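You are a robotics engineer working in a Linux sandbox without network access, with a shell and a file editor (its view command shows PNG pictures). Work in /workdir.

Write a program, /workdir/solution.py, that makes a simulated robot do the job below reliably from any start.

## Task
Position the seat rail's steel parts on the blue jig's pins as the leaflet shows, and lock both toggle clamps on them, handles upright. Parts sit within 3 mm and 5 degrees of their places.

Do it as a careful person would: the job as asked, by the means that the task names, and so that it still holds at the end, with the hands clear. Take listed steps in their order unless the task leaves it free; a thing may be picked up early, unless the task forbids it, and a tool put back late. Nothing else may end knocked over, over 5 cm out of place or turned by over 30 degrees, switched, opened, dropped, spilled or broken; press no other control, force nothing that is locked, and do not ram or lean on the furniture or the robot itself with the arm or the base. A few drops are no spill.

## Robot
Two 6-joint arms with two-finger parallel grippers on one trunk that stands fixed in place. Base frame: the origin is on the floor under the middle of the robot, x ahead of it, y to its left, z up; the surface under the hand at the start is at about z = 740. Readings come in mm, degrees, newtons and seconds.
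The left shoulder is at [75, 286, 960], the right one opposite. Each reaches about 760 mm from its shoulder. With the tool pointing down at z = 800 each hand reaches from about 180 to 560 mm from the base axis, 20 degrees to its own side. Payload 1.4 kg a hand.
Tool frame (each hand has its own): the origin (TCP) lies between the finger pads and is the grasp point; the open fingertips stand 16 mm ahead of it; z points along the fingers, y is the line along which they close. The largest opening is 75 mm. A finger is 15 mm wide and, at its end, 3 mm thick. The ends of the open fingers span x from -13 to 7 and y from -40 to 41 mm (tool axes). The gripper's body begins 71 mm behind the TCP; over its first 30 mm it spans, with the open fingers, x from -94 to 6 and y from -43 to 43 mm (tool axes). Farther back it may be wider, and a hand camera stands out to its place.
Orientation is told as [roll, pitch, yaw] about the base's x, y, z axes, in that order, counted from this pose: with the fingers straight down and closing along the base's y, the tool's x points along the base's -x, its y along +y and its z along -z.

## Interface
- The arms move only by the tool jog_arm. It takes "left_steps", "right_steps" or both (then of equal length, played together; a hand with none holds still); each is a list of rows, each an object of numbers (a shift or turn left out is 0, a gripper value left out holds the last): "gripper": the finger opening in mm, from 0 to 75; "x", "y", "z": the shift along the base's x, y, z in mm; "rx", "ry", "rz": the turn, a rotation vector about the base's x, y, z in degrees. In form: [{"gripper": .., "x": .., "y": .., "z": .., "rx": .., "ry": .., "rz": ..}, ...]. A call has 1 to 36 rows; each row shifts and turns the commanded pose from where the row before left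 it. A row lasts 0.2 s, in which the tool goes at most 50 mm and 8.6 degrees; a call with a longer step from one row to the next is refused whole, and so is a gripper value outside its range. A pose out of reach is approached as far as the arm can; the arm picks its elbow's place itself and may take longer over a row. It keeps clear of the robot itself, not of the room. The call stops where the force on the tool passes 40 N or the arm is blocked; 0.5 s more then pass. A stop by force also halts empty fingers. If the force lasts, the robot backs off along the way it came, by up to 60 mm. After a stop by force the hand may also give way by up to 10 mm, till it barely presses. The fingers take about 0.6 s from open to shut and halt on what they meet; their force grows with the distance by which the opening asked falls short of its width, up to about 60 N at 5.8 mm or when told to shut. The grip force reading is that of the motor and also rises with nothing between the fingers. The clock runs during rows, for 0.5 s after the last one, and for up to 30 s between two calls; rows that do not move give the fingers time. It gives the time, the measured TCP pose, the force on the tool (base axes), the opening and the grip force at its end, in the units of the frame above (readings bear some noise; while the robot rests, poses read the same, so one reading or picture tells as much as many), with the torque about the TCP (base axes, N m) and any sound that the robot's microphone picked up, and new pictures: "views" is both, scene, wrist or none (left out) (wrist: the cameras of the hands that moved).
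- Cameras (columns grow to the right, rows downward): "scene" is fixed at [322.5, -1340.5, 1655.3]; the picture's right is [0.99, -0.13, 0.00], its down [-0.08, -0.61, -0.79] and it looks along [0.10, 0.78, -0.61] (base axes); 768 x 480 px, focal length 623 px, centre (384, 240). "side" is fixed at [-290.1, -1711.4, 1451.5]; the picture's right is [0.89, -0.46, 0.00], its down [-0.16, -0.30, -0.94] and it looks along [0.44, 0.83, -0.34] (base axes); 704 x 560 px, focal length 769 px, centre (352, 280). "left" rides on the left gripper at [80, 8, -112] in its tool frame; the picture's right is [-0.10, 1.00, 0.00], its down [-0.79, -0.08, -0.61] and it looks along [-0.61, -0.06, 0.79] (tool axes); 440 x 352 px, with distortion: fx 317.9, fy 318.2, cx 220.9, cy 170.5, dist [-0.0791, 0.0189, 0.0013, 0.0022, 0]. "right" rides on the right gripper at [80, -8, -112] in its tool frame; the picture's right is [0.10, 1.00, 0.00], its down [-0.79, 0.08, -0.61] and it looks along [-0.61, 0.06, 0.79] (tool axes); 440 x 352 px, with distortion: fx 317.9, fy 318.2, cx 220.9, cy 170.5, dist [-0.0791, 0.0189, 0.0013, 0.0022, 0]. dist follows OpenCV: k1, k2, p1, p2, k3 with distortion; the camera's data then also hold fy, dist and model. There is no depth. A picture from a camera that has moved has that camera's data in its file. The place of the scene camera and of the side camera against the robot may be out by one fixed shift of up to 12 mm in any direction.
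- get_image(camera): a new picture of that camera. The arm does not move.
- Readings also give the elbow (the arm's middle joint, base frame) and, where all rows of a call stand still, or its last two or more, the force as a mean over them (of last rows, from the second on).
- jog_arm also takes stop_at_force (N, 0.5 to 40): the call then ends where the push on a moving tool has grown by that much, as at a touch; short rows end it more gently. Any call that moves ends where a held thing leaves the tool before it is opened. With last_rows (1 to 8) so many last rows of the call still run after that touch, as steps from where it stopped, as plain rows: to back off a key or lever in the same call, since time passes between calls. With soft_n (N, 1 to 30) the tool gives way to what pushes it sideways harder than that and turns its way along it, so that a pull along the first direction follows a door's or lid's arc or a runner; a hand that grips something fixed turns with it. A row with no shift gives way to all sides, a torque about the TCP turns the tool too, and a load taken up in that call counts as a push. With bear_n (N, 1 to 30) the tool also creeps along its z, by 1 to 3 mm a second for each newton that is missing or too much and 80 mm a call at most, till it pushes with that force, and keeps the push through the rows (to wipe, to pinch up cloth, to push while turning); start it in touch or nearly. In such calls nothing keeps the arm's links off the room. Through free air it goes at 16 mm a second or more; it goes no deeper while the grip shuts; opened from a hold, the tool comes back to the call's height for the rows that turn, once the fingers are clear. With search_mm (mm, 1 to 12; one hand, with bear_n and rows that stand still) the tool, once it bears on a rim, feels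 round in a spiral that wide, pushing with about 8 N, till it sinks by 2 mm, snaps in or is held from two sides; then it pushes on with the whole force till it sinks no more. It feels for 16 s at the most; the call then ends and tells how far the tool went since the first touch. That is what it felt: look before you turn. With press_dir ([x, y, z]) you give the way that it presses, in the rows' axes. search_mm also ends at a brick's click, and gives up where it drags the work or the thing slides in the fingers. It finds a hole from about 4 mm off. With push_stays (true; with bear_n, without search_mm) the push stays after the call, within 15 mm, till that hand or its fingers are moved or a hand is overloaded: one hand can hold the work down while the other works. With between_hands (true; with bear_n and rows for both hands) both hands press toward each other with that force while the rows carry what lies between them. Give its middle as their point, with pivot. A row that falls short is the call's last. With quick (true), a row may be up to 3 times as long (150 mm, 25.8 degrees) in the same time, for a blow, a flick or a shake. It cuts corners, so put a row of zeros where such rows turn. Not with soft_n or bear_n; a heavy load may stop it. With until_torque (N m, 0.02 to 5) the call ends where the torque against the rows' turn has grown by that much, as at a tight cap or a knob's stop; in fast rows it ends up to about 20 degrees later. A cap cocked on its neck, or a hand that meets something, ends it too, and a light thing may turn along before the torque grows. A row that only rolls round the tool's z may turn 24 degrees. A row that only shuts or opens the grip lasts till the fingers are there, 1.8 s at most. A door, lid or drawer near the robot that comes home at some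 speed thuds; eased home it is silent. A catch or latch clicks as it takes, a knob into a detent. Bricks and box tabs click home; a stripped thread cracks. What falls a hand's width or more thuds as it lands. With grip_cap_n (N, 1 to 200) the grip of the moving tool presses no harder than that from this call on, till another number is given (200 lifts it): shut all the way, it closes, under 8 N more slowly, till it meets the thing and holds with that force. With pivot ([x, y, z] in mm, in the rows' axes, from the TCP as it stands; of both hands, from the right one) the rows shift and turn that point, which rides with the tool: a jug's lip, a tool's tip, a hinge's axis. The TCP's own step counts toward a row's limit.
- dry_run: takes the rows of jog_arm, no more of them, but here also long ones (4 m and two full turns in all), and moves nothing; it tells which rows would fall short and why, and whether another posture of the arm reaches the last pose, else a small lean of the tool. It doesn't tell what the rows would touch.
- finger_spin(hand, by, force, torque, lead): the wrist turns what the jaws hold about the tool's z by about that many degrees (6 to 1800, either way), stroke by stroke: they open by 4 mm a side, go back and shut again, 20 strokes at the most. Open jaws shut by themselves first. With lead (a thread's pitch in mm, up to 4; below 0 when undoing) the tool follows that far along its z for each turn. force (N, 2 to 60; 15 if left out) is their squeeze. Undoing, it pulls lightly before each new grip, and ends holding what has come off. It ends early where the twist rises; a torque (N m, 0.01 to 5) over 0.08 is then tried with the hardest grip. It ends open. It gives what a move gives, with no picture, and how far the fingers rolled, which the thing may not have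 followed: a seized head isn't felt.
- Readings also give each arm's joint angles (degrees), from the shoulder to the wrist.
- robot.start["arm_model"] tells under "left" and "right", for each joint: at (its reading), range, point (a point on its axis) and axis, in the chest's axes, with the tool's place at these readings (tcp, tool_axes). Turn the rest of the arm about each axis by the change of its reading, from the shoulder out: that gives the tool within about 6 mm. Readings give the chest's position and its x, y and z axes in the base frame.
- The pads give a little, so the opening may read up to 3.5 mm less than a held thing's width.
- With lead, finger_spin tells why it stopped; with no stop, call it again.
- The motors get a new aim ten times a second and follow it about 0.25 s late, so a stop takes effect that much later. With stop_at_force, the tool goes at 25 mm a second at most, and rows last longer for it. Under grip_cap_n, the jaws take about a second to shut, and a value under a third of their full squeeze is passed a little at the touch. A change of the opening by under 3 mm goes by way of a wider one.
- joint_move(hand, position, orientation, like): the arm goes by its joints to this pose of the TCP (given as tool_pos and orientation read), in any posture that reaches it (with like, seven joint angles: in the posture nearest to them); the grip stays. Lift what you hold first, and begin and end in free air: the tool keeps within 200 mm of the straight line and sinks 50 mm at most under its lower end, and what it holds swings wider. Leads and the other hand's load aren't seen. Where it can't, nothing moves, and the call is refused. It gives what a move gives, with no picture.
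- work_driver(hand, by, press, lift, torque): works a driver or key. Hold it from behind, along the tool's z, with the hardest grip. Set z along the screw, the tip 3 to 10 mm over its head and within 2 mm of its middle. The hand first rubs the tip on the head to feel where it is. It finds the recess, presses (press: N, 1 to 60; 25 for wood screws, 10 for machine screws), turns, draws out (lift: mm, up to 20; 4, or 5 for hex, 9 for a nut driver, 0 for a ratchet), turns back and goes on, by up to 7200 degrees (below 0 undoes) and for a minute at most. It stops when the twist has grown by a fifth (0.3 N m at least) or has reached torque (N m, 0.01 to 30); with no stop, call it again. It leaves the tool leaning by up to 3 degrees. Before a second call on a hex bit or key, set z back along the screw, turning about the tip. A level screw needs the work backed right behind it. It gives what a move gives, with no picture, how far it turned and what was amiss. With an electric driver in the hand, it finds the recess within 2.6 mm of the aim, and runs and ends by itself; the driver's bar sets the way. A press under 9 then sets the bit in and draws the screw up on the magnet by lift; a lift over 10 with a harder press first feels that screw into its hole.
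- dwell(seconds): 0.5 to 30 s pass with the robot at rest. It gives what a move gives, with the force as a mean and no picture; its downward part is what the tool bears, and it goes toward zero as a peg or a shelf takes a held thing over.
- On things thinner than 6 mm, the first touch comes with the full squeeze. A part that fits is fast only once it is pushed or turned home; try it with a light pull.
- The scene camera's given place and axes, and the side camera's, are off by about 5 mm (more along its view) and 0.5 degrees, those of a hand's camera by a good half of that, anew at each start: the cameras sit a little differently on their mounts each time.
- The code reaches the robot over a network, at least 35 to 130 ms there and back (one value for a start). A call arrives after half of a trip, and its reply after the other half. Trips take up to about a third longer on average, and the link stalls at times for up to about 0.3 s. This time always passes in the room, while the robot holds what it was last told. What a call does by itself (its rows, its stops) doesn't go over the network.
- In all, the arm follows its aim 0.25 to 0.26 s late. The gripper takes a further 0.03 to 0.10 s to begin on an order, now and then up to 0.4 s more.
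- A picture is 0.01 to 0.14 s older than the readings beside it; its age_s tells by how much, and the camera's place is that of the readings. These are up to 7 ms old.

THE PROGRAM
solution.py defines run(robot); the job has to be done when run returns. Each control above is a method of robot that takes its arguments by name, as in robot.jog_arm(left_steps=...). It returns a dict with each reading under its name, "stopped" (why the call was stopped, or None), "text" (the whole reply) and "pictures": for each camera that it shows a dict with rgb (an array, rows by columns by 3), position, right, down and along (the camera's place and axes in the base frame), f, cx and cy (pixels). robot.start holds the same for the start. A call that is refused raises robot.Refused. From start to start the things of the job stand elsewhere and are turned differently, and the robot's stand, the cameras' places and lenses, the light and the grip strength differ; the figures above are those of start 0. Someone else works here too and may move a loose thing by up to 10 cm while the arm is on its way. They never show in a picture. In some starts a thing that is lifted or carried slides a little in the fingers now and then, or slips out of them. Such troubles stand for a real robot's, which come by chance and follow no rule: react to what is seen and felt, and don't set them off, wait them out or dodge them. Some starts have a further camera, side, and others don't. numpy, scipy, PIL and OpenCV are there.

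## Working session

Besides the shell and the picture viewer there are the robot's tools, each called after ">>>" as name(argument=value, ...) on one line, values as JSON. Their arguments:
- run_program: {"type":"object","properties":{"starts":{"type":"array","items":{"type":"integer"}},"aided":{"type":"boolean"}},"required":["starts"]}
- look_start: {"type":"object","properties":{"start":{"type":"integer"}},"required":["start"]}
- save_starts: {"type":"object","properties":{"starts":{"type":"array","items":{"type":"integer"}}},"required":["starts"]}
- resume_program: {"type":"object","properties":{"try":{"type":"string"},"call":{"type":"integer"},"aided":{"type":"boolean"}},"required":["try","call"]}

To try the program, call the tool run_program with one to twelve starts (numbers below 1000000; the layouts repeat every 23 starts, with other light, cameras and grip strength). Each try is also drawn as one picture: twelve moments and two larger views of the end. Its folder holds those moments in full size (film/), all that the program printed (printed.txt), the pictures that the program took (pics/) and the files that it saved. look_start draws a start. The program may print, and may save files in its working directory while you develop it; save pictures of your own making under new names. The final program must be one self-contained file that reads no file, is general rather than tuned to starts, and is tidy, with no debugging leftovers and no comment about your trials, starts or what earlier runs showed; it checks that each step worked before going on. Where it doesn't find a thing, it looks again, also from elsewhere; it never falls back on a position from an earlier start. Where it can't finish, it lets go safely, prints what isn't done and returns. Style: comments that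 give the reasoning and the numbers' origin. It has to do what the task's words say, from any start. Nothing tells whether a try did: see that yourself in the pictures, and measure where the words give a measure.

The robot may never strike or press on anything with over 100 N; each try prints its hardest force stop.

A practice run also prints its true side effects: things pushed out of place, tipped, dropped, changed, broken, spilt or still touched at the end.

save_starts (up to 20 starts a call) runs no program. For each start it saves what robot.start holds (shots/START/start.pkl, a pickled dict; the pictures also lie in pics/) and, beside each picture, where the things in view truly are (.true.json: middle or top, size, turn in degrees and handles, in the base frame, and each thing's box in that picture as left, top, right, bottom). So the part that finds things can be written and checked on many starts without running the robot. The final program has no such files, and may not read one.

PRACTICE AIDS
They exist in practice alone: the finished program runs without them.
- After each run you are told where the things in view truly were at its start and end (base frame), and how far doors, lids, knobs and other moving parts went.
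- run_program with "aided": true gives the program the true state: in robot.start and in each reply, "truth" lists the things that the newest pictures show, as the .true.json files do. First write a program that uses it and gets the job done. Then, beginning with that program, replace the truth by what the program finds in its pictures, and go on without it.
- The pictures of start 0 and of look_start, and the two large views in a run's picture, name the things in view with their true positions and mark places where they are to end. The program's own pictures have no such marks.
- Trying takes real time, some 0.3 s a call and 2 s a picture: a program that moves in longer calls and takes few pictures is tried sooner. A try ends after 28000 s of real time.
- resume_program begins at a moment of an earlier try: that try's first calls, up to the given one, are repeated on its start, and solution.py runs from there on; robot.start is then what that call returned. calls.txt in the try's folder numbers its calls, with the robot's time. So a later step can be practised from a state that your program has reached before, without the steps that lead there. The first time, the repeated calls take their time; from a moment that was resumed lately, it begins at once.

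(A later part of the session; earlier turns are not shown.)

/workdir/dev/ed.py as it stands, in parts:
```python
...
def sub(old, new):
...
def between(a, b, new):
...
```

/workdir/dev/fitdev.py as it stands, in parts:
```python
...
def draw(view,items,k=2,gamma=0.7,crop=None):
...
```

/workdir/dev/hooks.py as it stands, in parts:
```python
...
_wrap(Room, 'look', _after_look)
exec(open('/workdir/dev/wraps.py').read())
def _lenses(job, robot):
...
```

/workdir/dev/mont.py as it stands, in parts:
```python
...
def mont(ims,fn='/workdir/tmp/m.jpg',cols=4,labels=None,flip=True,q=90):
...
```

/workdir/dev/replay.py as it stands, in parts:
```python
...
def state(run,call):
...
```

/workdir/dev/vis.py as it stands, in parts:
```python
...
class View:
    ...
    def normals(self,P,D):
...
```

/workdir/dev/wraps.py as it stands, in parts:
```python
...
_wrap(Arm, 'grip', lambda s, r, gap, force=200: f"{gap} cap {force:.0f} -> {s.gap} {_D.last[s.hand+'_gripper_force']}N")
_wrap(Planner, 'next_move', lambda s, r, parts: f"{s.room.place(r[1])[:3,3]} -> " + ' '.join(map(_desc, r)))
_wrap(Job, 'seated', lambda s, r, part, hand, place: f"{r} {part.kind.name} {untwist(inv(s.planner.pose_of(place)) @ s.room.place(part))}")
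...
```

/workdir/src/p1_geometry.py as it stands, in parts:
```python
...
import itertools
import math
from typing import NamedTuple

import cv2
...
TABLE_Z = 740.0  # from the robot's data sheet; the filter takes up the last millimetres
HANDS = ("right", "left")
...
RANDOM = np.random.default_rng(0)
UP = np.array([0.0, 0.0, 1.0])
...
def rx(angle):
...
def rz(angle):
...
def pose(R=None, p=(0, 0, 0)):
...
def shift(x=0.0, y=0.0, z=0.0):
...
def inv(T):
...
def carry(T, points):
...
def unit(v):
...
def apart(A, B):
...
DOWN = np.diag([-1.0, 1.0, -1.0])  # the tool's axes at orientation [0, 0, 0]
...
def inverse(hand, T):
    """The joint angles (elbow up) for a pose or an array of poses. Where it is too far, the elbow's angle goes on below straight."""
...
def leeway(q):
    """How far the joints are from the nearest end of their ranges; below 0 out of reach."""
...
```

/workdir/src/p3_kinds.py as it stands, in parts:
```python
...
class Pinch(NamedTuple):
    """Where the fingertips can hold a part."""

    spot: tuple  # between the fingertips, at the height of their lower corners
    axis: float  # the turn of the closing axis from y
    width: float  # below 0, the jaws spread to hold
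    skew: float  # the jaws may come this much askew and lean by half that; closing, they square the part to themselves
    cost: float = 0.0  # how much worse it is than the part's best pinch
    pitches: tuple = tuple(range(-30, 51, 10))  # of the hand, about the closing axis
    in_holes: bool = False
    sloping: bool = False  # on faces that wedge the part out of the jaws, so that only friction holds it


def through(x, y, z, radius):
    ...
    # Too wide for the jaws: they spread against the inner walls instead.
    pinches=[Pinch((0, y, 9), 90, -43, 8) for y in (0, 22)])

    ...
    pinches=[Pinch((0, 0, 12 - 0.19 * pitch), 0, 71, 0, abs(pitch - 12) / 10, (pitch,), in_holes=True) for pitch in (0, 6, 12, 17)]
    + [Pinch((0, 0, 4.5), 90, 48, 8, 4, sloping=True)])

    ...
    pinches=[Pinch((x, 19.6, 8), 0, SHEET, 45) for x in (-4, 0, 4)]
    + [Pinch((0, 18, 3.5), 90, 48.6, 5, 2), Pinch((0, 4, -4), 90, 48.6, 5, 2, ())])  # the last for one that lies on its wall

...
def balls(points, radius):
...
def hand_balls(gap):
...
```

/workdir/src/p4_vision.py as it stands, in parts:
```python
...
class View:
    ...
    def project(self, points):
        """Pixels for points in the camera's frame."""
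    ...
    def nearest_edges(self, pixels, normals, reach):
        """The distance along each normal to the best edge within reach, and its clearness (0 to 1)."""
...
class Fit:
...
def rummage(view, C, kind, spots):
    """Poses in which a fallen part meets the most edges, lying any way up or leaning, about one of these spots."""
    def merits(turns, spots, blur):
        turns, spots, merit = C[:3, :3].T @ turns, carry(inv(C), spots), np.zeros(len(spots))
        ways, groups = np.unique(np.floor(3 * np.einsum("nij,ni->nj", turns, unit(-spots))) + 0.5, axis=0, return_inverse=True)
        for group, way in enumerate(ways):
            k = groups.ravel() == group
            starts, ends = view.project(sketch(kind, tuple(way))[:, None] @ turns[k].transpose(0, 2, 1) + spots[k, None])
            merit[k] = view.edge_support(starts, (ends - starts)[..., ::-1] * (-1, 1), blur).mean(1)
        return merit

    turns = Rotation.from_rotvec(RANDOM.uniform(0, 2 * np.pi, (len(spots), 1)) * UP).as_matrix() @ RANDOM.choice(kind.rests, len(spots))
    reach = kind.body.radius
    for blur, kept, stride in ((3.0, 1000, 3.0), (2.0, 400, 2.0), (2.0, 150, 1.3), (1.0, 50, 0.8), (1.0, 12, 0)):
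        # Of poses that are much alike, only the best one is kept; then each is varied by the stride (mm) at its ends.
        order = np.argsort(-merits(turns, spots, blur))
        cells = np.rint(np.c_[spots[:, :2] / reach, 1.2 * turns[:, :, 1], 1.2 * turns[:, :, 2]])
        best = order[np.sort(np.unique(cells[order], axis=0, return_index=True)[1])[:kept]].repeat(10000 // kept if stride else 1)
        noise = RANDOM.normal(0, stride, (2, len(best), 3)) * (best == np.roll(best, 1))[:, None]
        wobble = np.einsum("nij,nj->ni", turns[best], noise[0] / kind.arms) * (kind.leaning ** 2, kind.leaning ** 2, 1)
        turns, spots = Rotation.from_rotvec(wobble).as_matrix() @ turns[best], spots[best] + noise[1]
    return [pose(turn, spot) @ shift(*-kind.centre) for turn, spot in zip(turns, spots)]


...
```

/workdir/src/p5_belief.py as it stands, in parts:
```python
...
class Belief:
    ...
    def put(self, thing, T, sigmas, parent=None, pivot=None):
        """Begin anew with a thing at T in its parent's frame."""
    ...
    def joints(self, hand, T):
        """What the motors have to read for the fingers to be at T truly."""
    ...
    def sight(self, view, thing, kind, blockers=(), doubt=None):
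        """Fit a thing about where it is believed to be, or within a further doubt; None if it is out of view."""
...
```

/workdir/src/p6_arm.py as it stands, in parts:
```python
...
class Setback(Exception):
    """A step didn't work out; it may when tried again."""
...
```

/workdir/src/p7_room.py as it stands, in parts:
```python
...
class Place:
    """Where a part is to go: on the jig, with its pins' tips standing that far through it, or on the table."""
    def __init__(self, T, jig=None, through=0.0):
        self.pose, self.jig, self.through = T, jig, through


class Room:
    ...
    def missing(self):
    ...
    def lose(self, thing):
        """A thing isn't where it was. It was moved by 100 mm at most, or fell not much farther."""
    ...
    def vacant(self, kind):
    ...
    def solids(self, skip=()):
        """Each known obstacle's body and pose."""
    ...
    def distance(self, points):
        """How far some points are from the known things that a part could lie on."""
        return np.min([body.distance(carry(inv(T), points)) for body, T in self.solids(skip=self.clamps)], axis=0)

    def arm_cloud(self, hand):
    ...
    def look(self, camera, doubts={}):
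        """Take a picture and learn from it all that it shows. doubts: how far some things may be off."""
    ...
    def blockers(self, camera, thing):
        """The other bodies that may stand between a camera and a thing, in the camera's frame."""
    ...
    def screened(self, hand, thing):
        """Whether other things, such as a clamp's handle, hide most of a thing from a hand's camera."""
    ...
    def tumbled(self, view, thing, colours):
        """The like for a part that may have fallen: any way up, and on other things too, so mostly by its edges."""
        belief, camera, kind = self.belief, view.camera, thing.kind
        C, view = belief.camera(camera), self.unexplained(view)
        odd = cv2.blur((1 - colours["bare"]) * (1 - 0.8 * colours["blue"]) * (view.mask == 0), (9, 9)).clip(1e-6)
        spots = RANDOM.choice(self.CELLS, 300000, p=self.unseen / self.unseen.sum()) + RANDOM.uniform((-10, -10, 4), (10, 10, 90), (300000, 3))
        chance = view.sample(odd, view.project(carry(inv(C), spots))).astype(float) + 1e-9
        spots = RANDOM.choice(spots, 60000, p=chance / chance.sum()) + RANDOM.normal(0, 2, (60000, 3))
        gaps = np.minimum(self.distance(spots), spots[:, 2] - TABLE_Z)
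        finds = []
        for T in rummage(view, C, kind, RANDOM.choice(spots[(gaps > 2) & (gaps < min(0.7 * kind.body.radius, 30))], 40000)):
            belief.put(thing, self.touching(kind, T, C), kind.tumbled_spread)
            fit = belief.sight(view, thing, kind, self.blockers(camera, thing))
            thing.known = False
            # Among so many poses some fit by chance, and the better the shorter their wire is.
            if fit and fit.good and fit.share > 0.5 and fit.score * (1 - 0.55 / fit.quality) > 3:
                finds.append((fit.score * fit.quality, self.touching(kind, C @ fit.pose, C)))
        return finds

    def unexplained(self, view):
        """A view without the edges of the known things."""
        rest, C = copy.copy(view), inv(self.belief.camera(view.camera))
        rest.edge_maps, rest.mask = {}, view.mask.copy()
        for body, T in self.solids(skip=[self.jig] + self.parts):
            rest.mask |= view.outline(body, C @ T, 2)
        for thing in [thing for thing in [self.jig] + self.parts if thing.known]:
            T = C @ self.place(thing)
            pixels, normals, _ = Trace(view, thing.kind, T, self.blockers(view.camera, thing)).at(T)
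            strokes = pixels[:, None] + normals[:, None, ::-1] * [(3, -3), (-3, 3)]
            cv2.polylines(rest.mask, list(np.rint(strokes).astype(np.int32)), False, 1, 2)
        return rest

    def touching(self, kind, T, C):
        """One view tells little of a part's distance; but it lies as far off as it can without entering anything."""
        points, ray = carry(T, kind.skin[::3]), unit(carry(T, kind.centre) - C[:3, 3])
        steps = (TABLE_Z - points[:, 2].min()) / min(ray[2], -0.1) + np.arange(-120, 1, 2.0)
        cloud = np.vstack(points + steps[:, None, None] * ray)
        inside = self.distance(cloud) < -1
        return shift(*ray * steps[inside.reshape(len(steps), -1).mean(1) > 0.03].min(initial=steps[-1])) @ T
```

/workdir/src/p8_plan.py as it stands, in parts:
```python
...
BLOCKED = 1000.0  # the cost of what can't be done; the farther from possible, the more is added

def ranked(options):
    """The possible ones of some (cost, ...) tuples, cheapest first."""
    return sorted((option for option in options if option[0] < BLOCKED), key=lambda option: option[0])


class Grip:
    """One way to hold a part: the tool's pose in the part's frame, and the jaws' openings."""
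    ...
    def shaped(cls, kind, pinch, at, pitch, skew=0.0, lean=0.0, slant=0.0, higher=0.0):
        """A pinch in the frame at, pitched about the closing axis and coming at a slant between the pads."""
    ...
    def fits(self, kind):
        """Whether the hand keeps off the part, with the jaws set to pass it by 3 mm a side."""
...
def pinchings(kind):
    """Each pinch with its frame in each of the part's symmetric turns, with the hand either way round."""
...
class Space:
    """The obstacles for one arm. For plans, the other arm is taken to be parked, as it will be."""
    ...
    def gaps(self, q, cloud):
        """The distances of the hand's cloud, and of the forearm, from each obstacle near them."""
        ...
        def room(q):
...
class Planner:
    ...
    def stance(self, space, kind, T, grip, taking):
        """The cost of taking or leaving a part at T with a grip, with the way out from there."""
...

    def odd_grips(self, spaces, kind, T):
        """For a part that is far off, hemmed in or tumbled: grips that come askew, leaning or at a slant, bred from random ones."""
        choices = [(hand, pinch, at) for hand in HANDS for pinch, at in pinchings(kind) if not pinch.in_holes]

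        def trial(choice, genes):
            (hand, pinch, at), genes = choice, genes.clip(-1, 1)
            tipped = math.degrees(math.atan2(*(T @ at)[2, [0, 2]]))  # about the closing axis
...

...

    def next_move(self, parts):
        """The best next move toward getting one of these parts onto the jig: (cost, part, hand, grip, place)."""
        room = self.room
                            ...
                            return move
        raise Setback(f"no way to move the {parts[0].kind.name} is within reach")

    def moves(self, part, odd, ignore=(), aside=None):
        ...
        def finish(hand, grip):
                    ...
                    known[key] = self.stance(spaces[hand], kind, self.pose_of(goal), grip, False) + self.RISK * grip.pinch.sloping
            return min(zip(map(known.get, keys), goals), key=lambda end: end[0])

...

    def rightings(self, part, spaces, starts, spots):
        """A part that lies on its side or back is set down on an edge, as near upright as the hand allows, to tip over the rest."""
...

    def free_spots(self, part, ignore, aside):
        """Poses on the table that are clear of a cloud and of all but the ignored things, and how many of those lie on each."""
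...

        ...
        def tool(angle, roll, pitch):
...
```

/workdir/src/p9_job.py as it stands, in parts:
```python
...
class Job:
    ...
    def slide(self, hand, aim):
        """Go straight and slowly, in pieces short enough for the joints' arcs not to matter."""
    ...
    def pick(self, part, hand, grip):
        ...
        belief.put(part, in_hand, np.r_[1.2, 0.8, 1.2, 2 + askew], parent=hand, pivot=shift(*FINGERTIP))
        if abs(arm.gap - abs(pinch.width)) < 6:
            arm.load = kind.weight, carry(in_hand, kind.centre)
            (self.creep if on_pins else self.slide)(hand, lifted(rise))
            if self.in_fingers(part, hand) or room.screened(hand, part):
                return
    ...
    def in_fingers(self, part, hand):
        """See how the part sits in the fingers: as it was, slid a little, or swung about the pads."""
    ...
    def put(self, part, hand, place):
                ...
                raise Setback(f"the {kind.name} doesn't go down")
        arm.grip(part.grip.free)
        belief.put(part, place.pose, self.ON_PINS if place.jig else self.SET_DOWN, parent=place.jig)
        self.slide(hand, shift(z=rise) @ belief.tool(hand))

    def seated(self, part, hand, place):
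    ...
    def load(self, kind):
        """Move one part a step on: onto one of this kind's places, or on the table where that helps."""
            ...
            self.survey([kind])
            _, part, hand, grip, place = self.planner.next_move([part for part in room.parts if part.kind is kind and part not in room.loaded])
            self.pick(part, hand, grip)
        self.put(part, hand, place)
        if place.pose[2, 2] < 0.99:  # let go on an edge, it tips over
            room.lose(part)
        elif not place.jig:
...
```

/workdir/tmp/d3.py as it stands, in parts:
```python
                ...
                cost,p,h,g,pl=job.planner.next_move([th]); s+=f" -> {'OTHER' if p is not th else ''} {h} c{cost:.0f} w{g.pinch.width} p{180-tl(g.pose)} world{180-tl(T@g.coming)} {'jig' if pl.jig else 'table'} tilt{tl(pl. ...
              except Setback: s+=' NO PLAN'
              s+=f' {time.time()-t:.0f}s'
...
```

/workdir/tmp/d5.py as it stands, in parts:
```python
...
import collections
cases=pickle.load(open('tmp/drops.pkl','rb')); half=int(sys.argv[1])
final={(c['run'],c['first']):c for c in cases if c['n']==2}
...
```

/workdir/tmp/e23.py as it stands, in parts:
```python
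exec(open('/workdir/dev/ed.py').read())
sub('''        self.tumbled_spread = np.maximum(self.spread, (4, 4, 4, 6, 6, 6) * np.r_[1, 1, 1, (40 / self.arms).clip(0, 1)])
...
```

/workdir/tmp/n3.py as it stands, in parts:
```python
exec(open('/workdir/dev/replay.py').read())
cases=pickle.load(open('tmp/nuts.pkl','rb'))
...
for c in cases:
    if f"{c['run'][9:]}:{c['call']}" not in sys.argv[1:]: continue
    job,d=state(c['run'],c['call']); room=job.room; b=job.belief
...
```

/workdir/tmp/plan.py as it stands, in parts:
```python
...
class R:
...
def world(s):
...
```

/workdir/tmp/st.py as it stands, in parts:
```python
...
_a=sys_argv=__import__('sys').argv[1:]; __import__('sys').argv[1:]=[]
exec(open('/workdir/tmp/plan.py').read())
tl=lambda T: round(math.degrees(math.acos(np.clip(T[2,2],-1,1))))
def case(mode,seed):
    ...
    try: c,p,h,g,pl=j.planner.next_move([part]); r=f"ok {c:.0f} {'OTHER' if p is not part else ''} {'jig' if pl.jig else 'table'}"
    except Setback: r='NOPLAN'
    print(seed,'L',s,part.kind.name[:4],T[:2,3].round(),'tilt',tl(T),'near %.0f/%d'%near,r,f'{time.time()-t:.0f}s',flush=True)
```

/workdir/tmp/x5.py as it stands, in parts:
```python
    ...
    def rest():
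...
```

View /workdir/tmp/m.jpg

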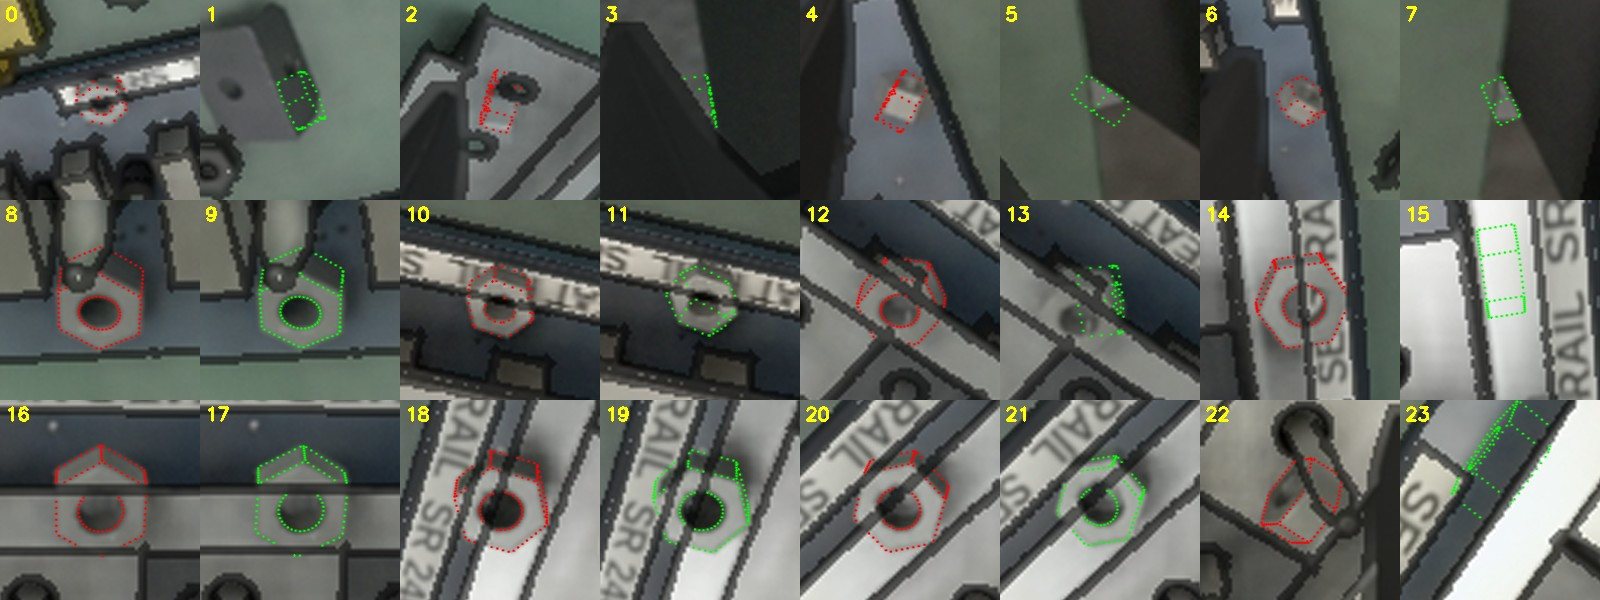

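```bash
cd /workdir; cat > tmp/e24.py <<'EOF'
exec(open('/workdir/dev/ed.py').read())
between('''    def touching(self, kind, T, C):''','','''    def touching(self, kind, T, C):
        """One view tells a part's size to 2 mm, and so little of its distance; but its lowest points mostly rest on something."""
        points, line = carry(T, kind.skin), carry(T, kind.centre) - C[:3, 3]
        feet = RANDOM.choice(points[points[:, 2] < points[:, 2].min() + 2], 30)
        steps = np.linspace(-1, 1, 121)[:, None] * line * 3 / kind.body.radius
        sunk = (self.distance(np.vstack(feet + steps[:, None])) < 0.2).reshape(len(steps), -1).mean(1) > 0.3
        return shift(*min(steps[1:][sunk[1:] & ~sunk[:-1]], key=np.linalg.norm, default=np.zeros(3))) @ T


''')
sub('''        """How far some points are from the known things that a part could lie on."""
        return np.min([body.distance(carry(inv(T), points)) for body, T in self.solids(skip=self.clamps)], axis=0)
''','''        """How far some points are from the table and the known things that a part could lie on."""
        return np.min([points[:, 2] - TABLE_Z] + [body.distance(carry(inv(T), points)) for body, T in self.solids(skip=self.clamps)], axis=0)
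''')
sub('''        gaps = np.minimum(self.distance(spots), spots[:, 2] - TABLE_Z)
        finds = []
''','''        gaps, finds = self.distance(spots), []
''')
between('''        # Of poses that are much alike''','''        noise = RANDOM.normal(0, stride, (2, len''','''        # Of poses that are much alike only the best one is kept, and no one spot gets more than a quarter of those kept.
        order = np.argsort(-merits(turns, spots, blur))
        cells = np.rint(np.c_[spots[:, :2] / reach, 1.2 * turns[:, :, 1], 1.2 * turns[:, :, 2]])
        best = order[np.sort(np.unique(cells[order], axis=0, return_index=True)[1])[:2500]]
        rivals = np.tril(cdist(spots[best], spots[best]) < 1.5 * reach, -1).sum(1)
        # Then each is varied by the stride (mm) at its ends.
        best = best[np.argsort(rivals > kept / 4, kind="stable")[:kept]].repeat(10000 // kept if stride else 1)
''')
EOF
python3 tmp/e24.py; export OMP_NUM_THREADS=1; python3 tmp/n2.py 0 > tmp/o0.txt 2>&1 & python3 tmp/n2.py 1 > tmp/o1.txt 2>&1; wait; cat tmp/o0.txt tmp/o1.txt;  python3 tmp/d5.py 0 > tmp/o0.txt 2>&1 & python3 tmp/d5.py 1 > tmp/o1.txt 2>&1; wait; cat tmp/o0.txt tmp/o1.txt
```

```text
0:121 T(0.89,17) - - S(0.69,22) - 
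14:94 - - - F(0.76,31) . 
2:108 T(0.78,13) T(0.89,14) T(0.85,14) S(0.89,31) S(0.81,40) 
4:124 T(0.73,26) - - . . 
27:252 T(0.90,17) T(0.72,23) T(0.89,22) T(0.75,41) 
35:241 - T(0.72,26) T(0.83,13) F(0.73,21) T(0.72,23) - - 
{'T': 12, '-': 11, 'S': 3, 'F': 2, '.': 3} 83
12:87 - - - . . 
14:116 - - - . . 
4:104 - - - . . 
24:407 T(0.83,21) - - T(0.77,26) 
32:170 - T(0.74,30) - T(0.75,29) T(0.72,30) - T(0.74,29) . - - 
{'-': 16, '.': 7, 'T': 6} 70
10:160 seat90 T T T ; 10:181 chan0 - - - ; 12:68 bulk149 T T T ; 12:89 nut90 - - - ; 14:36 bulk90 T T - ; 14:96 nut44 - - w(0.55,13) ; 2:48 bulk0 F(0.73,20) - - ; 2:69 seat152 T T - ; 4:64 belt92 - - T ; 8:52 belt95 - - T ; 8:97 seat148 F(0.69,22) - - ; 8:117 bulk149 T - T 
{'S': 11, 'T': 14, '-': 19, 'w': 1, 'F': 2} 178
0:63 bulk149 T T T ; 0:83 seat0 - - - ; 0:123 nut0 T - - ; 0:143 bulk23 T T T ; 10:74 nut0 F(0.65,9) - - ; 12:195 chan0 T ; 14:118 nut90 - F(0.54,11) - ; 2:90 seat0 - ; 2:110 nut90 T T ; 2:150 bulk0 T T T ; 4:86 seat152 T - T ; 4:106 nut0 - - - ; 4:126 nut0 T - - ; 4:150 seat152 - - - ; 4:171 bulk2 - ; 6:83 bulk149 T T T ; 6:123 seat152 - - - ; 6:143 bulk149 T T T 
{'S': 12, 'T': 22, '-': 23, 'F': 2} 221
```

```bash
cd /workdir; cat > tmp/n4.py <<'EOF'
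exec(open('/workdir/dev/replay.py').read())
cases=pickle.load(open('tmp/drops.pkl','rb'))
_r=rummage; S={}
def rummage(view,C,kind,spots):
    S.update(view=view,C=C,spots=spots); S['out']=_r(view,C,kind,spots); return S['out']
ims=[]
for c in cases:
    if f"{c['run'][9:]}:{c['first']}" not in sys.argv[1:] or c['n']>1: continue
    job,d=state(c['run'],c['call']); room=job.room; b=job.belief
    for th in [room.jig,room.leaflet]+room.clamps+room.parts: th.tumbled=False
    miss=[th for th in room.missing() if th.kind.name==c['kind']]
    if not miss: continue
    th=miss[0]; K=th.kind
    for o in room.missing():
        if o is not th and o in room.parts: room.parts.remove(o)
    room.look(d['camera']); th.known=False; v,C=S['view'],S['C']; m=c['c']
    X=min(S['out'],key=lambda X:np.linalg.norm(np.cross(carry(X,K.centre)-m,unit(m-C[:3,3]))))
    b.put(th,room.touching(K,X,C),K.tumbled_spread); f=b.sight(v,th,K,room.blockers(v.camera,th))
    u=v.project(carry(inv(C),m)); im=draw(v,[(K,f.pose if f else inv(C)@X)],k=2,mask=True)
    im=cv2.getRectSubPix(im,(220,220),tuple(map(float,2*u))); cv2.putText(im,f"{c['run'][9:]}:{c['call']} "+(f'q{f.quality:.2f} s{f.score:.0f} sh{f.share:.1f}' if f else ''),(2,212),0,0.42,(255,255,0),1); ims.append(im)
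mont(ims,'tmp/m.jpg',cols=6,flip=False,labels=['']*99)
EOF
rm tmp/m.jpg; OMP_NUM_THREADS=1 python3 tmp/n4.py 4:150 6:123 0:83 10:181 8:97 2:48 2:90 4:171 14:118 4:64
```

```text
(no output)
```

View /workdir/tmp/m.jpg

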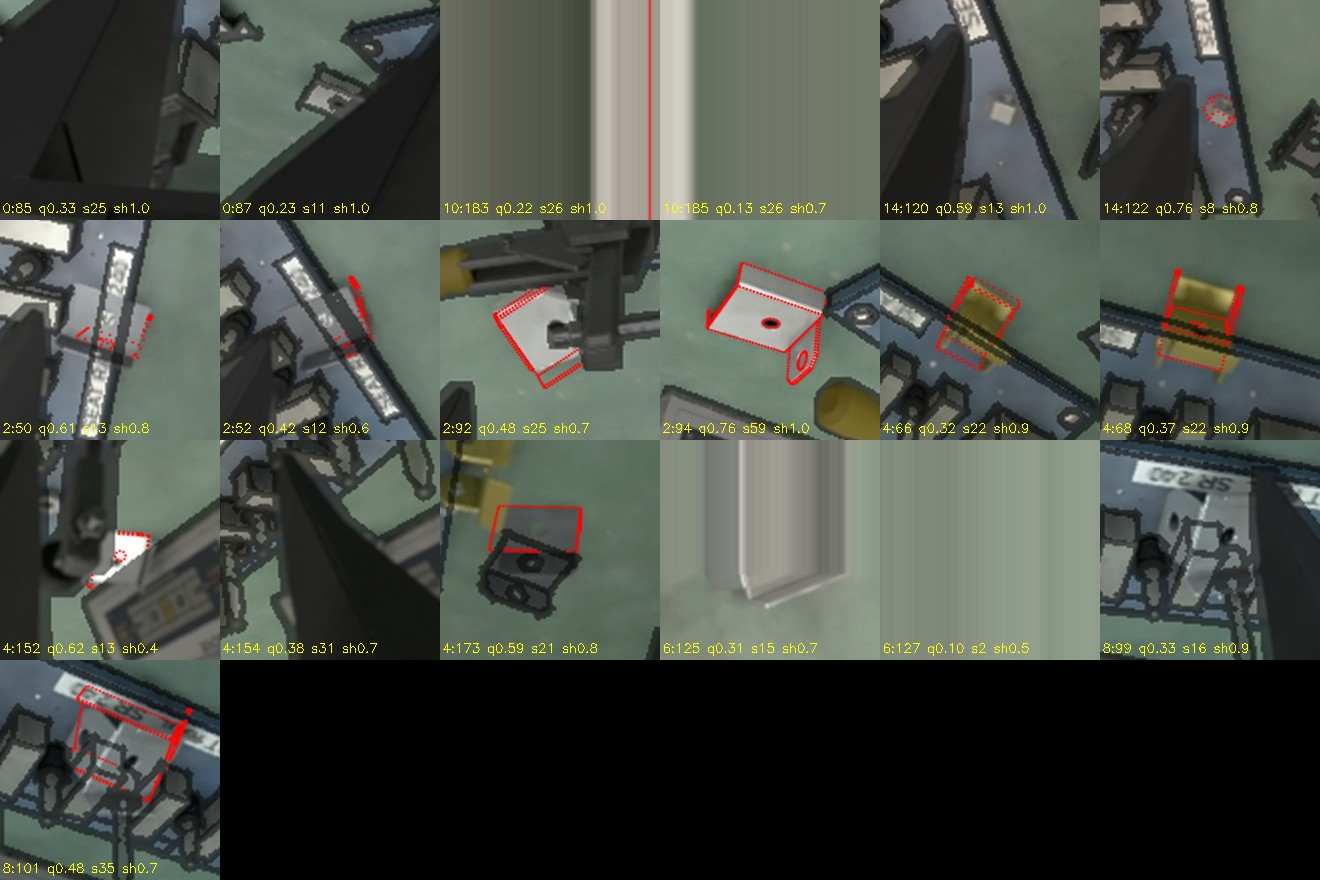

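```bash
cd /workdir; cat > tmp/e25.py <<'EOF'
exec(open('/workdir/dev/ed.py').read())
sub('''            strokes = pixels[:, None] + normals[:, None, ::-1] * [(3, -3), (-3, 3)]
            cv2.polylines(rest.mask, list(np.rint(strokes).astype(np.int32)), False, 1, 2)
''','''            if len(pixels):
                strokes = (pixels[:, None] + normals[:, None, ::-1] * [(3, -3), (-3, 3)])[view.nearest_edges(pixels, normals, 2)[1] > 0.2]
                cv2.polylines(rest.mask, list(np.rint(strokes).astype(np.int32)), False, 1, 2)
''')
sub('''    sloping: bool = False  # on faces that wedge the part out of the jaws, so that only friction holds it
''','''    sloping: bool = False  # on faces that wedge the part out of the jaws, so that only friction holds it
    anyhow: bool = False  # on no faces in particular, so that there is no telling how the part will sit
''')
sub('''    pinches=[Pinch((0, y, 9), 90, -43, 8) for y in (0, 22)])''','''    pinches=[Pinch((0, y, 9), 90, -43, 8) for y in (0, 22)] + [Pinch((0, 0, 7), 90, 55, 8, 4, (), sloping=True)])''')
sub('''    + [Pinch((0, 0, 4.5), 90, 48, 8, 4, sloping=True)])''','''    + [Pinch((0, 0, 4.5), 90, 48, 8, 4, sloping=True), Pinch((0, 0, -4), 90, -37, 8, 4, ())])''')
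sub('''  # of the hand, about the closing axis
''','''  # of the hand, about the closing axis; none if it is only for a tumbled part
''')
sub('''  # the last for one that lies on its wall''','')
between('''    def odd_grips(self, spaces, kind, T):''','''    def next_move(''','''    def breed(self, spaces, kind, T, make, choices):
        """Good ways to take a part, as (cost, hand, grip), bred from random ones. make turns a choice and five genes into a grip."""
        def trial(hand, choice, genes):
            grip = make(choice, genes.clip(-1, 1))
            spare = leeway(self.belief.joints(hand, T @ grip.coming))
            if spare < 1:
                return BLOCKED + Space.FAR - spare, hand, grip, choice, genes.clip(-1, 1)
            cost = self.stance(spaces[hand], kind, T, grip, True) if grip.fits(kind) else 2 * BLOCKED
            return cost + grip.cost * (1 if cost < BLOCKED else 0.1), hand, grip, choice, genes.clip(-1, 1)

        # Each choice keeps its own best, so that a near miss doesn't crowd out the others.
        best = [min((trial(hand, choice, RANDOM.uniform(-1, 1, 5)) for _ in range(40)), key=COST) for hand in HANDS for choice in choices]
        for kept, stride in ((12, 0.5), (8, 0.4), (5, 0.25), (3, 0.15), (3, 0.08)):
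            best = sorted(best, key=COST)[:kept]
            for k, _ in itertools.product(range(len(best)), range(40)):
                _, hand, _, choice, genes = best[k]
                best[k] = min(best[k], trial(hand, choice, genes + RANDOM.normal(0, stride, 5) * (RANDOM.random(5) < 0.5)), key=COST)
        return [entry[:3] for entry in ranked(best)]

    def odd_grips(self, spaces, kind, T):
        """For a part that is far off, hemmed in or tumbled: grips that come askew, leaning or at a slant."""
        def make(choice, genes):
            pinch, at = choice
            tipped = math.degrees(math.atan2(*(T @ at)[2, [0, 2]]))  # about the closing axis
            return Grip.shaped(kind, pinch, at, *(genes * (45, pinch.skew, pinch.skew / 2, 60, 2) + (9 - tipped, 0, 0, tipped, 2)))

        return self.breed(spaces, kind, T, make, [(pinch, at) for pinch, at in pinchings(kind) if not pinch.in_holes])

    def clutches(self, spaces, kind, T):
        """For a small part that none of its pinches reaches: the jaws close round its middle, however it lies."""
        def make(heading, genes):
            level = inv(T) @ pose(rz(heading + 25 * genes[0]))
            low, high = np.percentile(carry(inv(level), kind.skin), (0, 100), axis=0)
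            pinch = Pinch((*(low + high)[:2] / 2, low[2] + 2), 0, min(high[1] - low[1], 61), 0, anyhow=True)
            at = level @ pose(rx(15 * genes[1]), pinch.spot)
            return Grip.shaped(kind, pinch, at, 75 * genes[2], slant=75 * genes[3], higher=(genes[4] + 1) * (high[2] - low[2]) / 8)

        return self.breed(spaces, kind, T, make, range(0, 360, 45))

''')
sub('''

def ranked(options):''','''COST = operator.itemgetter(0)


def ranked(options):''')
sub('''if option[0] < BLOCKED), key=lambda option: option[0])''','''if option[0] < BLOCKED), key=COST)''')
sub('''goals), key=lambda end: end[0])''','''goals), key=COST)''')
sub('''import math
''','''import math
import operator
''')
sub('''        raise Setback(f"no way to move the {parts[0].kind.name} is within reach")
''','''            for move in self.hauls(part):
                return move
        return None
''')
sub('''(cost, part, hand, grip, place)."""''','''(cost, part, hand, grip, place), or None."""''')
between('''    def rightings(self, part, spaces, starts, spots):''','''    def free_spots(''','''    def layings(self, part, spaces, start, spots, R):
        """Ways to let go of a part on one of the nearest spots, turned by R about the point that it then stands on."""
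        (cost, hand, grip), kind, here = start, part.kind, self.room.place(part)
        foot = min(kind.skin, key=lambda point: R[2] @ point)
        poses, options = spots @ pose(R, foot * (1, 1, 0) - R @ foot), []
        for T in sorted(poses[leeway(inverse(hand, poses @ grip.pose)) > 8], key=lambda T: apart(T, here))[:30]:
            back = [T @ grip.pose @ shift(z=-share * kind.body.radius) for share in (0.4, 0.8, 1.2)]
            more = max(self.stance(spaces[hand], kind, T, grip, False), spaces[hand].cost(back, hand_balls(grip.wide)))
            options.append((cost + more, hand, grip, Place(T)))
        return ranked(options)

    def rightings(self, part, spaces, starts, spots):
        """A part that lies on its side or back is set down on an edge, as near upright as the hand allows, to tip over the rest."""
        for tilt in range(10, int(math.degrees(math.acos(self.room.place(part)[2, 2].clip(-1, 1)))) - 30, 10):
            turns = [Rotation.from_rotvec(tilt * unit(np.cross(UP, grip.pose[:3, 2])), degrees=True).as_matrix() for _, _, grip in starts]
            if options := [option for start, R in zip(starts, turns) for option in self.layings(part, spaces, start, spots, R)]:
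                return options
        return []

    def hauls(self, part):
        """The last resort: moves of a part, turned as it is, to where a hand has room all round it."""
        here, spaces = self.room.place(part), {hand: Space(self.room, hand, skip=[part]) for hand in HANDS}
        for start in self.clutches(spaces, part.kind, here):
            spots = self.free_spots(part, (), None)[0]
            roomy = [spaces[start[1]].cost([spot @ pose(DOWN, 60 * UP)], balls([(0, 0, 0)], 50)) < 1.5 for spot in spots]
            for cost, *rest in self.layings(part, spaces, start, spots[roomy], here[:3, :3]):
                yield cost, part, *rest

''')
sub('''        if abs(arm.gap - abs(pinch.width)) < 6:''','''        if pinch.anyhow or abs(arm.gap - abs(pinch.width)) < 6:''')
sub('''            if self.in_fingers(part, hand) or room.screened(hand, part):''','''            if pinch.anyhow or self.in_fingers(part, hand) or room.screened(hand, part):''')
sub('''        arm.grip(part.grip.free)
        belief.put(part, place.pose, self.ON_PINS if place.jig else self.SET_DOWN, parent=place.jig)
        self.slide(hand, shift(z=rise) @ belief.tool(hand))
''','''        # A part that is let go on an edge tips toward the hand, which has to draw out from under it.
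        arm.grip(part.grip.free if place.level else part.grip.wide)
        belief.put(part, place.pose, self.ON_PINS if place.jig else self.SET_DOWN, parent=place.jig)
        self.way_out[hand] = shift(z=rise) @ belief.tool(hand) if place.level else belief.tool(hand) @ shift(z=-1.2 * kind.body.radius)
        self.slide(hand, self.way_out[hand])
''')
sub('''        self.pose, self.jig, self.through = T, jig, through
''','''        self.pose, self.jig, self.through, self.level = T, jig, through, T[2, 2] > 0.99
''')
sub('''        if place.pose[2, 2] < 0.99:  # let go on an edge, it tips over
''','''        if not place.level:
''')
sub('''            _, part, hand, grip, place = self.planner.next_move([part for part in room.parts if part.kind is kind and part not in room.loaded])
''','''            parts = [part for part in room.parts if part.kind is kind and part not in room.loaded]
            if not (move := self.planner.next_move(parts)):
                for part in parts:  # it may not lie as it seemed, so it is sought anew
                    room.lose(part)
                raise Setback(f"no way to move the {kind.name} is within reach")
            _, part, hand, grip, place = move
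''')
EOF
python3 tmp/e25.py
python3 - <<'EOF'
import re
for f in ('tmp/plan.py','tmp/st.py','tmp/d3.py'):
    s=open('/workdir/'+f).read().replace('except Setback:\n                for p,pl','except TypeError:\n                for p,pl').replace("except Setback: r='NOPLAN'","except TypeError: r='NOPLAN'").replace("except Setback: s+=' NO PLAN'","except TypeError: s+=' NO PLAN'"); open('/workdir/'+f,'w').write(s)
s=open('/workdir/dev/wraps.py').read().replace("lambda s, r, parts: f\"{s.room.place","lambda s, r, parts: 'NONE' if r is None else f\"{s.room.place"); open('/workdir/dev/wraps.py','w').write(s)
EOF
cat > tmp/c3.py <<'EOF'
import sys; args=sys.argv[1:]; sys.argv[1:]=[]
exec(open('/workdir/tmp/st.py').read())
def custom(s,k,T,drop=True):
    j=world(s); room=j.room; b=j.belief; part=room.parts[k]
    for p in room.parts[:k]:
        pl=room.vacant(p.kind)[0]; b.put(p,pl.pose,[1]*6,parent=room.jig); room.loaded[p]=pl
    if drop: T=T@shift(*-part.kind.body.middle); T[2,3]+=TABLE_Z-carry(T,part.kind.skin)[:,2].min()
    else: T=room.place(room.jig)@T
    b.put(part,T,[1]*6); part.tumbled=tl(T)>5
    return s,j,part
C={'s100':lambda:custom(8,2,pose(rz(-22)@rx(-90),(698,-171,750))),'s29':lambda:custom(6,8,pose(rz(30)@rx(90),(745,-473,750))),
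 's68':lambda:custom(22,1,pose(rz(30),(148,-120,750))),'s68b':lambda:custom(22,1,pose(rz(130),(148,-120,750))),
 's24':lambda:custom(1,4,pose(rz(10),(-47,10,12.1)),False),'s24b':lambda:custom(1,4,pose(rz(10),(-35,10,12.1)),False),'s24c':lambda:custom(1,4,pose(rz(10),(47,10,12.1)),False),
 's32':lambda:custom(9,4,pose(rz(10),(-41,17,59.8)),False),'s35':lambda:custom(12,4,pose(rz(40)@rx(90),(8,-13,45.1))@shift(z=-4.8),False)}
for a in args:
    s,j,part=C[a]() if a in C else case('moved' if a[0]=='m' else 'fallen',int(a[1:])); T=j.room.place(part); t=time.time()
    m=j.planner.next_move([part]); r='NOPLAN'
    if m:
        c,p,h,g,pl=m; r=f"{'OTHER' if p is not part else ''} {h} c{c:.0f} w{g.pinch.width:.0f}/{g.wide:.0f} {'ANY' if g.pinch.anyhow else ''} p{180-tl(g.pose)} world{180-tl(T@g.coming)} way{(T[:3,:3]@g.way).round(1)} {'jig' if pl.jig else pl.pose[:3,3].round()} tilt{tl(pl.pose)} world{180-tl(pl.pose@g.pose)}"
    print(a,part.kind.name[:4],T[:2,3].round(),tl(T),r,f'{time.time()-t:.0f}s',flush=True)
EOF
export OMP_NUM_THREADS=1; python3 tmp/c3.py s100 s29 s68 s68b s24 s24b s24c s32 s35 m48 > tmp/o0.txt 2>&1 & python3 tmp/c3.py m86 f1 f29 f31 f37 f45 f52 f59 f63 f66 > tmp/o1.txt 2>&1; wait; cat tmp/o0.txt tmp/o1.txt
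```

```text
s100 bulk [ 694. -181.] 90  right c9 w32/46 ANY p99 world43 way[ 0.1 -0.   1. ] [ 477. -275.  759.] tilt90 world43 8s
s29 belt [ 736. -458.] 90  right c14 w48/62 ANY p125 world52 way[-0. -0.  1.] [ 440. -493.  756.] tilt90 world52 10s
s68 bulk [ 149. -122.] 0 NOPLAN 22s
s68b bulk [ 150. -119.] 0 NOPLAN 24s
s24 nut [ 485. -190.] 0 OTHER right c8 w71/75  p12 world12 way[0. 0. 1.] [ 414. -520.  740.] tilt0 world12 37s
s24b nut [ 497. -190.] 0 NOPLAN 30s
s24c nut [ 579. -190.] 0 NOPLAN 19s
s32 nut [ 441. -183.] 0  right c9 w19/33  p10 world10 way[0. 0. 1.] jig tilt0 world10 1s
s35 nut [ 537. -109.] 90  right c10 w24/38 ANY p119 world32 way[0.  0.1 1. ] [394. -62. 749.] tilt90 world32 22s
m48 nut [ 156. -186.] 0  left c32 w19/33  p36 world36 way[0.6 0.2 0.8] [289.  19. 740.] tilt0 world36 8s
m86 pane [ 203. -388.] 0  right c41 w48/70  p36 world36 way[ 0.2 -0.1  1. ] [ 278. -386.  740.] tilt0 world36 4s
f1 nut [ 162. -158.] 90 NOPLAN 16s
f29 chan [348. 328.] 180  left c167 w55/69  p149 world31 way[0.4 0.7 0.6] [516. 359. 853.] tilt70 world79 6s
f31 belt [ 638. -254.] 90  right c24 w51/65 ANY p135 world46 way[ 0. -0.  1.] [ 431. -376.  756.] tilt90 world46 29s
f37 seat [621. 111.] 90  left c7 w51/65 ANY p126 world37 way[0. 0. 1.] [389. 132. 762.] tilt90 world37 19s
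f45 pane [ 253. -400.] 180  right c169 w-37/23  p150 world30 way[ 0.7 -0.5  0.5] [ 509. -460.  853.] tilt70 world80 3s
f52 pane [ 195. -314.] 0 NOPLAN 10s
f59 pane [ 289. -416.] 180  right c131 w-37/23  p128 world52 way[-0.6 -0.6  0.5] [ 302. -381.  844.] tilt60 world68 7s
f63 pane [ 336. -496.] 180  right c134 w-37/23  p128 world52 way[-0.1  0.8  0.5] [ 239. -415.  844.] tilt60 world68 9s
f66 belt [ 578. -221.] 124  right c28 w33/47  p110 world15 way[-0.6  0.3  0.8] [ 418. -309.  762.] tilt60 world50 8s
```

```bash
cd /workdir; cat > tmp/c4.py <<'EOF'
exec(open('/workdir/tmp/c3.py').read())
s,j,part=C['s68'](); room=j.room; T=room.place(part); kind=part.kind; sp={h:Space(room,h,skip=[part]) for h in HANDS}
for h in HANDS:
  for head in (0,30,-30,180):
    out=[]
    for pitch in (-30,-45,-60,-75) if head<90 else (45,55):
        level=inv(T)@pose(rz(head)); low,high=np.percentile(carry(inv(level),kind.skin),(0,100),axis=0)
        pinch=Pinch((*(low+high)[:2]/2,low[2]+2),0,min(high[1]-low[1],61),0,anyhow=True)
        g=Grip.shaped(kind,pinch,level@pose(None,pinch.spot),pitch,slant=-pitch*1.2,higher=2); q=j.belief.joints(h,T@g.coming)
        out.append(f"{pitch}: lee{leeway(q):.0f} fits{g.fits(kind)} c{j.planner.stance(sp[h],kind,T,g,True):.0f} gaps{sp[h].gaps(q,hand_balls(g.wide)).round()[[0,1,2,-1]]}")
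    print(h,head,q.round(),*out)
st=j.planner.clutches(sp,kind,T); print([(round(c),h) for c,h,g in st])
EOF
OMP_NUM_THREADS=1 python3 tmp/c4.py
```

```text
right 0 [34. 82. 86. 87. 57.  9.] -30: lee40 fitsTrue c1004 gaps[60.  4. -3. -2.] -45: lee29 fitsTrue c1042 gaps[60. -8.  3.  7.] -60: lee14 fitsTrue c1049 gaps[ 60. -38.  10.  14.] -75: lee-2 fitsTrue c1062 gaps[ 60. -66.  20.  22.]
right 30 [48. 87. 70. 99. 72.  4.] -30: lee33 fitsTrue c1025 gaps[ 60.   4. -24. -20.] -45: lee17 fitsTrue c1017 gaps[ 60.  -8. -12. -10.] -60: lee1 fitsFalse c1065 gaps[ 60. -38.  -1.   1.] -75: lee-14 fitsFalse c1074 gaps[ 41. -66.   8.  13.]
right -30 [ 20.  76. 107.  68.  41.  16.] -30: lee24 fitsTrue c1029 gaps[ 60.   4. -28. -26.] -45: lee34 fitsTrue c1034 gaps[ 60.  -8. -18. -12.] -60: lee32 fitsTrue c1044 gaps[ 60. -38.  -6.  -1.] -75: lee17 fitsTrue c1067 gaps[ 60. -66.   9.  13.]
right 180 [  40.   43.  119.   66.   58. -154.] 45: lee-32 fitsTrue c1092 gaps[ 60.   3. -27. -23.] 55: lee-40 fitsTrue c1100 gaps[ 60.  -3. -15.  -8.]
left 0 [ 57. 107.   0. 123.  36.  22.] -30: lee19 fitsTrue c1004 gaps[60.  4. -3. -2.] -45: lee-1 fitsTrue c1061 gaps[60. -8.  3.  7.] -60: lee-23 fitsTrue c1083 gaps[ 60. -21.   1.  -0.] -75: lee-38 fitsTrue c1098 gaps[ 60. -23. -20. -15.]
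left 30 [54. 78. 76. 50. 14. 65.] -30: lee23 fitsTrue c1025 gaps[ 60.   4. -24. -20.] -45: lee28 fitsTrue c1012 gaps[ 60.  -8. -11. -10.] -60: lee14 fitsFalse c1039 gaps[ 60. -38.  -0.   1.] -75: lee-1 fitsFalse c1061 gaps[ 60. -66.   9.  13.]
left -30 [ 64. 106. -19. 132.  57.  10.] -30: lee-18 fitsTrue c1078 gaps[ 60.  13. -35. -32.] -45: lee-28 fitsTrue c1088 gaps[ 58.  29. -35. -31.] -60: lee-38 fitsTrue c1098 gaps[ 47.  42. -39. -39.] -75: lee-47 fitsTrue c1107 gaps[ 43.  37. -39. -39.]
left 180 [  64.   73.   50.   91.   42. -132.] 45: lee-8 fitsTrue c1068 gaps[ 60.   4. -32. -27.] 55: lee-18 fitsTrue c1078 gaps[ 60.  -6. -21. -15.]
[]
```

```bash
cd /workdir; cat > tmp/e26.py <<'EOF'
exec(open('/workdir/dev/ed.py').read())
sub('''    def breed(self, spaces, kind, T, make, choices):
        """Good ways to take a part, as (cost, hand, grip), bred from random ones. make turns a choice and five genes into a grip."""''','''    def breed(self, spaces, kind, T, make, choices, count):
        """Good ways to take a part, as (cost, hand, grip), bred from random ones. make turns a choice and so many genes into a grip."""''')
sub('RANDOM.uniform(-1, 1, 5))','RANDOM.uniform(-1, 1, count))')
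sub('RANDOM.normal(0, stride, 5) * (RANDOM.random(5) < 0.5)','RANDOM.normal(0, stride, count) * (RANDOM.random(count) < 0.5)')
sub('if not pinch.in_holes])','if not pinch.in_holes], 5)')
between('''        def make(heading, genes):''','''    def next_move(''','''        def make(heading, genes):
            turn, lean, pitch, slant, aside, up = genes * (25, 15, 70, 75, 0.3, 0.12) + (heading, 0, 0, 0, 0.5, 0.12)
            level = inv(T) @ pose(rz(turn))
            points = carry(inv(level), kind.skin)
            size = np.ptp(points, axis=0)
            pinch = Pinch(points.min(0) + size * (aside, 0.5, up) + 2 * UP, 0, min(size[1], 61), 0, 15 * abs(aside - 0.5), anyhow=True)
            return Grip.shaped(kind, pinch, level @ pose(rx(lean), pinch.spot), pitch, slant=slant)

        return self.breed(spaces, kind, T, make, range(0, 360, 45), 6)

''')
EOF
python3 tmp/e26.py; export OMP_NUM_THREADS=1; python3 tmp/c3.py s100 s29 s68 s68b  > tmp/o0.txt 2>&1 & python3 tmp/c3.py f1 f31 f37 f52 > tmp/o1.txt 2>&1; wait; cat tmp/o0.txt tmp/o1.txt; cat tmp/x11.py
```

```text
s100 bulk [ 694. -181.] 90  right c4 w27/41 ANY p100 world43 way[-0.1 -0.1  1. ] [ 477. -314.  759.] tilt90 world43 9s
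s29 belt [ 736. -458.] 90  right c8 w48/62 ANY p127 world54 way[-0.1 -0.2  1. ] [ 440. -493.  756.] tilt90 world54 9s
s68 bulk [ 149. -122.] 0 NOPLAN 20s
s68b bulk [ 150. -119.] 0 NOPLAN 20s
f1 nut [ 162. -158.] 90  right c9 w19/33 ANY p81 world22 way[0.3 0.  0.9] [248. -72. 749.] tilt90 world22 18s
f31 belt [ 638. -254.] 90  right c17 w48/62 ANY p90 world19 way[-0.2 -0.1  1. ] [ 417. -380.  756.] tilt90 world19 27s
f37 seat [621. 111.] 90  left c3 w51/65 ANY p137 world49 way[-0.  0.  1.] [444. 120. 762.] tilt90 world49 20s
f52 pane [ 195. -314.] 0  right c28 w61/75 ANY p23 world23 way[0. 0. 1.] [ 152. -398.  740.] tilt0 world23 9s
def experiment(job, robot):
    room = job.room
    try:
        job.survey([k for k, _ in STEPS])
        order = [p for p in room.parts if p.kind.body.radius < 100]; _D.rng.shuffle(order)
        big = [p for p in room.parts if p.kind.body.radius > 100]; _D.rng.shuffle(big)
        for part in order + big:
            try:
                if not part.known: continue
                moves = job.planner.moves(part, False)
                if not moves: continue
                _, part, hand, grip, place = moves[0]
                job.pick(part, hand, grip)
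                job.put(part, hand, place)
            except Slip:
                at = room.place(part); room.lose(part); job.back_off(); first = _D.calls
                for n in range(3):
                    wanted = np.exp(-0.5 * np.square((room.CELLS - at[:3, 3])[:, :2] / 50).sum(1))
                    for h, goal in job.planner.lookouts(wanted, [hand], 23)[2 * n:2 * n + 3]:
                        try: job.travel(h, goal, 75)
                        except Setback: continue
                        room.look(h); break
                    c = [t for t in _D.truth if _NAMES.get(t['name']) is part.kind]
                    if c:
                        t = min(c, key=lambda t: np.linalg.norm(at[:2, 3] - t['centre'][:2]))
                        _log('DROP', first, n, part.kind.name, 'from', at[:3, 3], 'true', t['centre'], 'tilt', t['tilt'], 'size', t.get('size'), 'known', part.known, _err(room, part) if part.known else '')
                if not part.known: room.parts.remove(part)
            except Setback as e:
                _log('skip', e)
                try:
                    job.back_off()
                    for p in filter(None, map(room.held, HANDS)):
                        job.arms[p.parent].grip(p.grip.wide); room.lose(p); room.parts.remove(p)
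                except Setback: pass
    except KeyboardInterrupt: print('DEV STOP')
    print('END', _D.clock)
```

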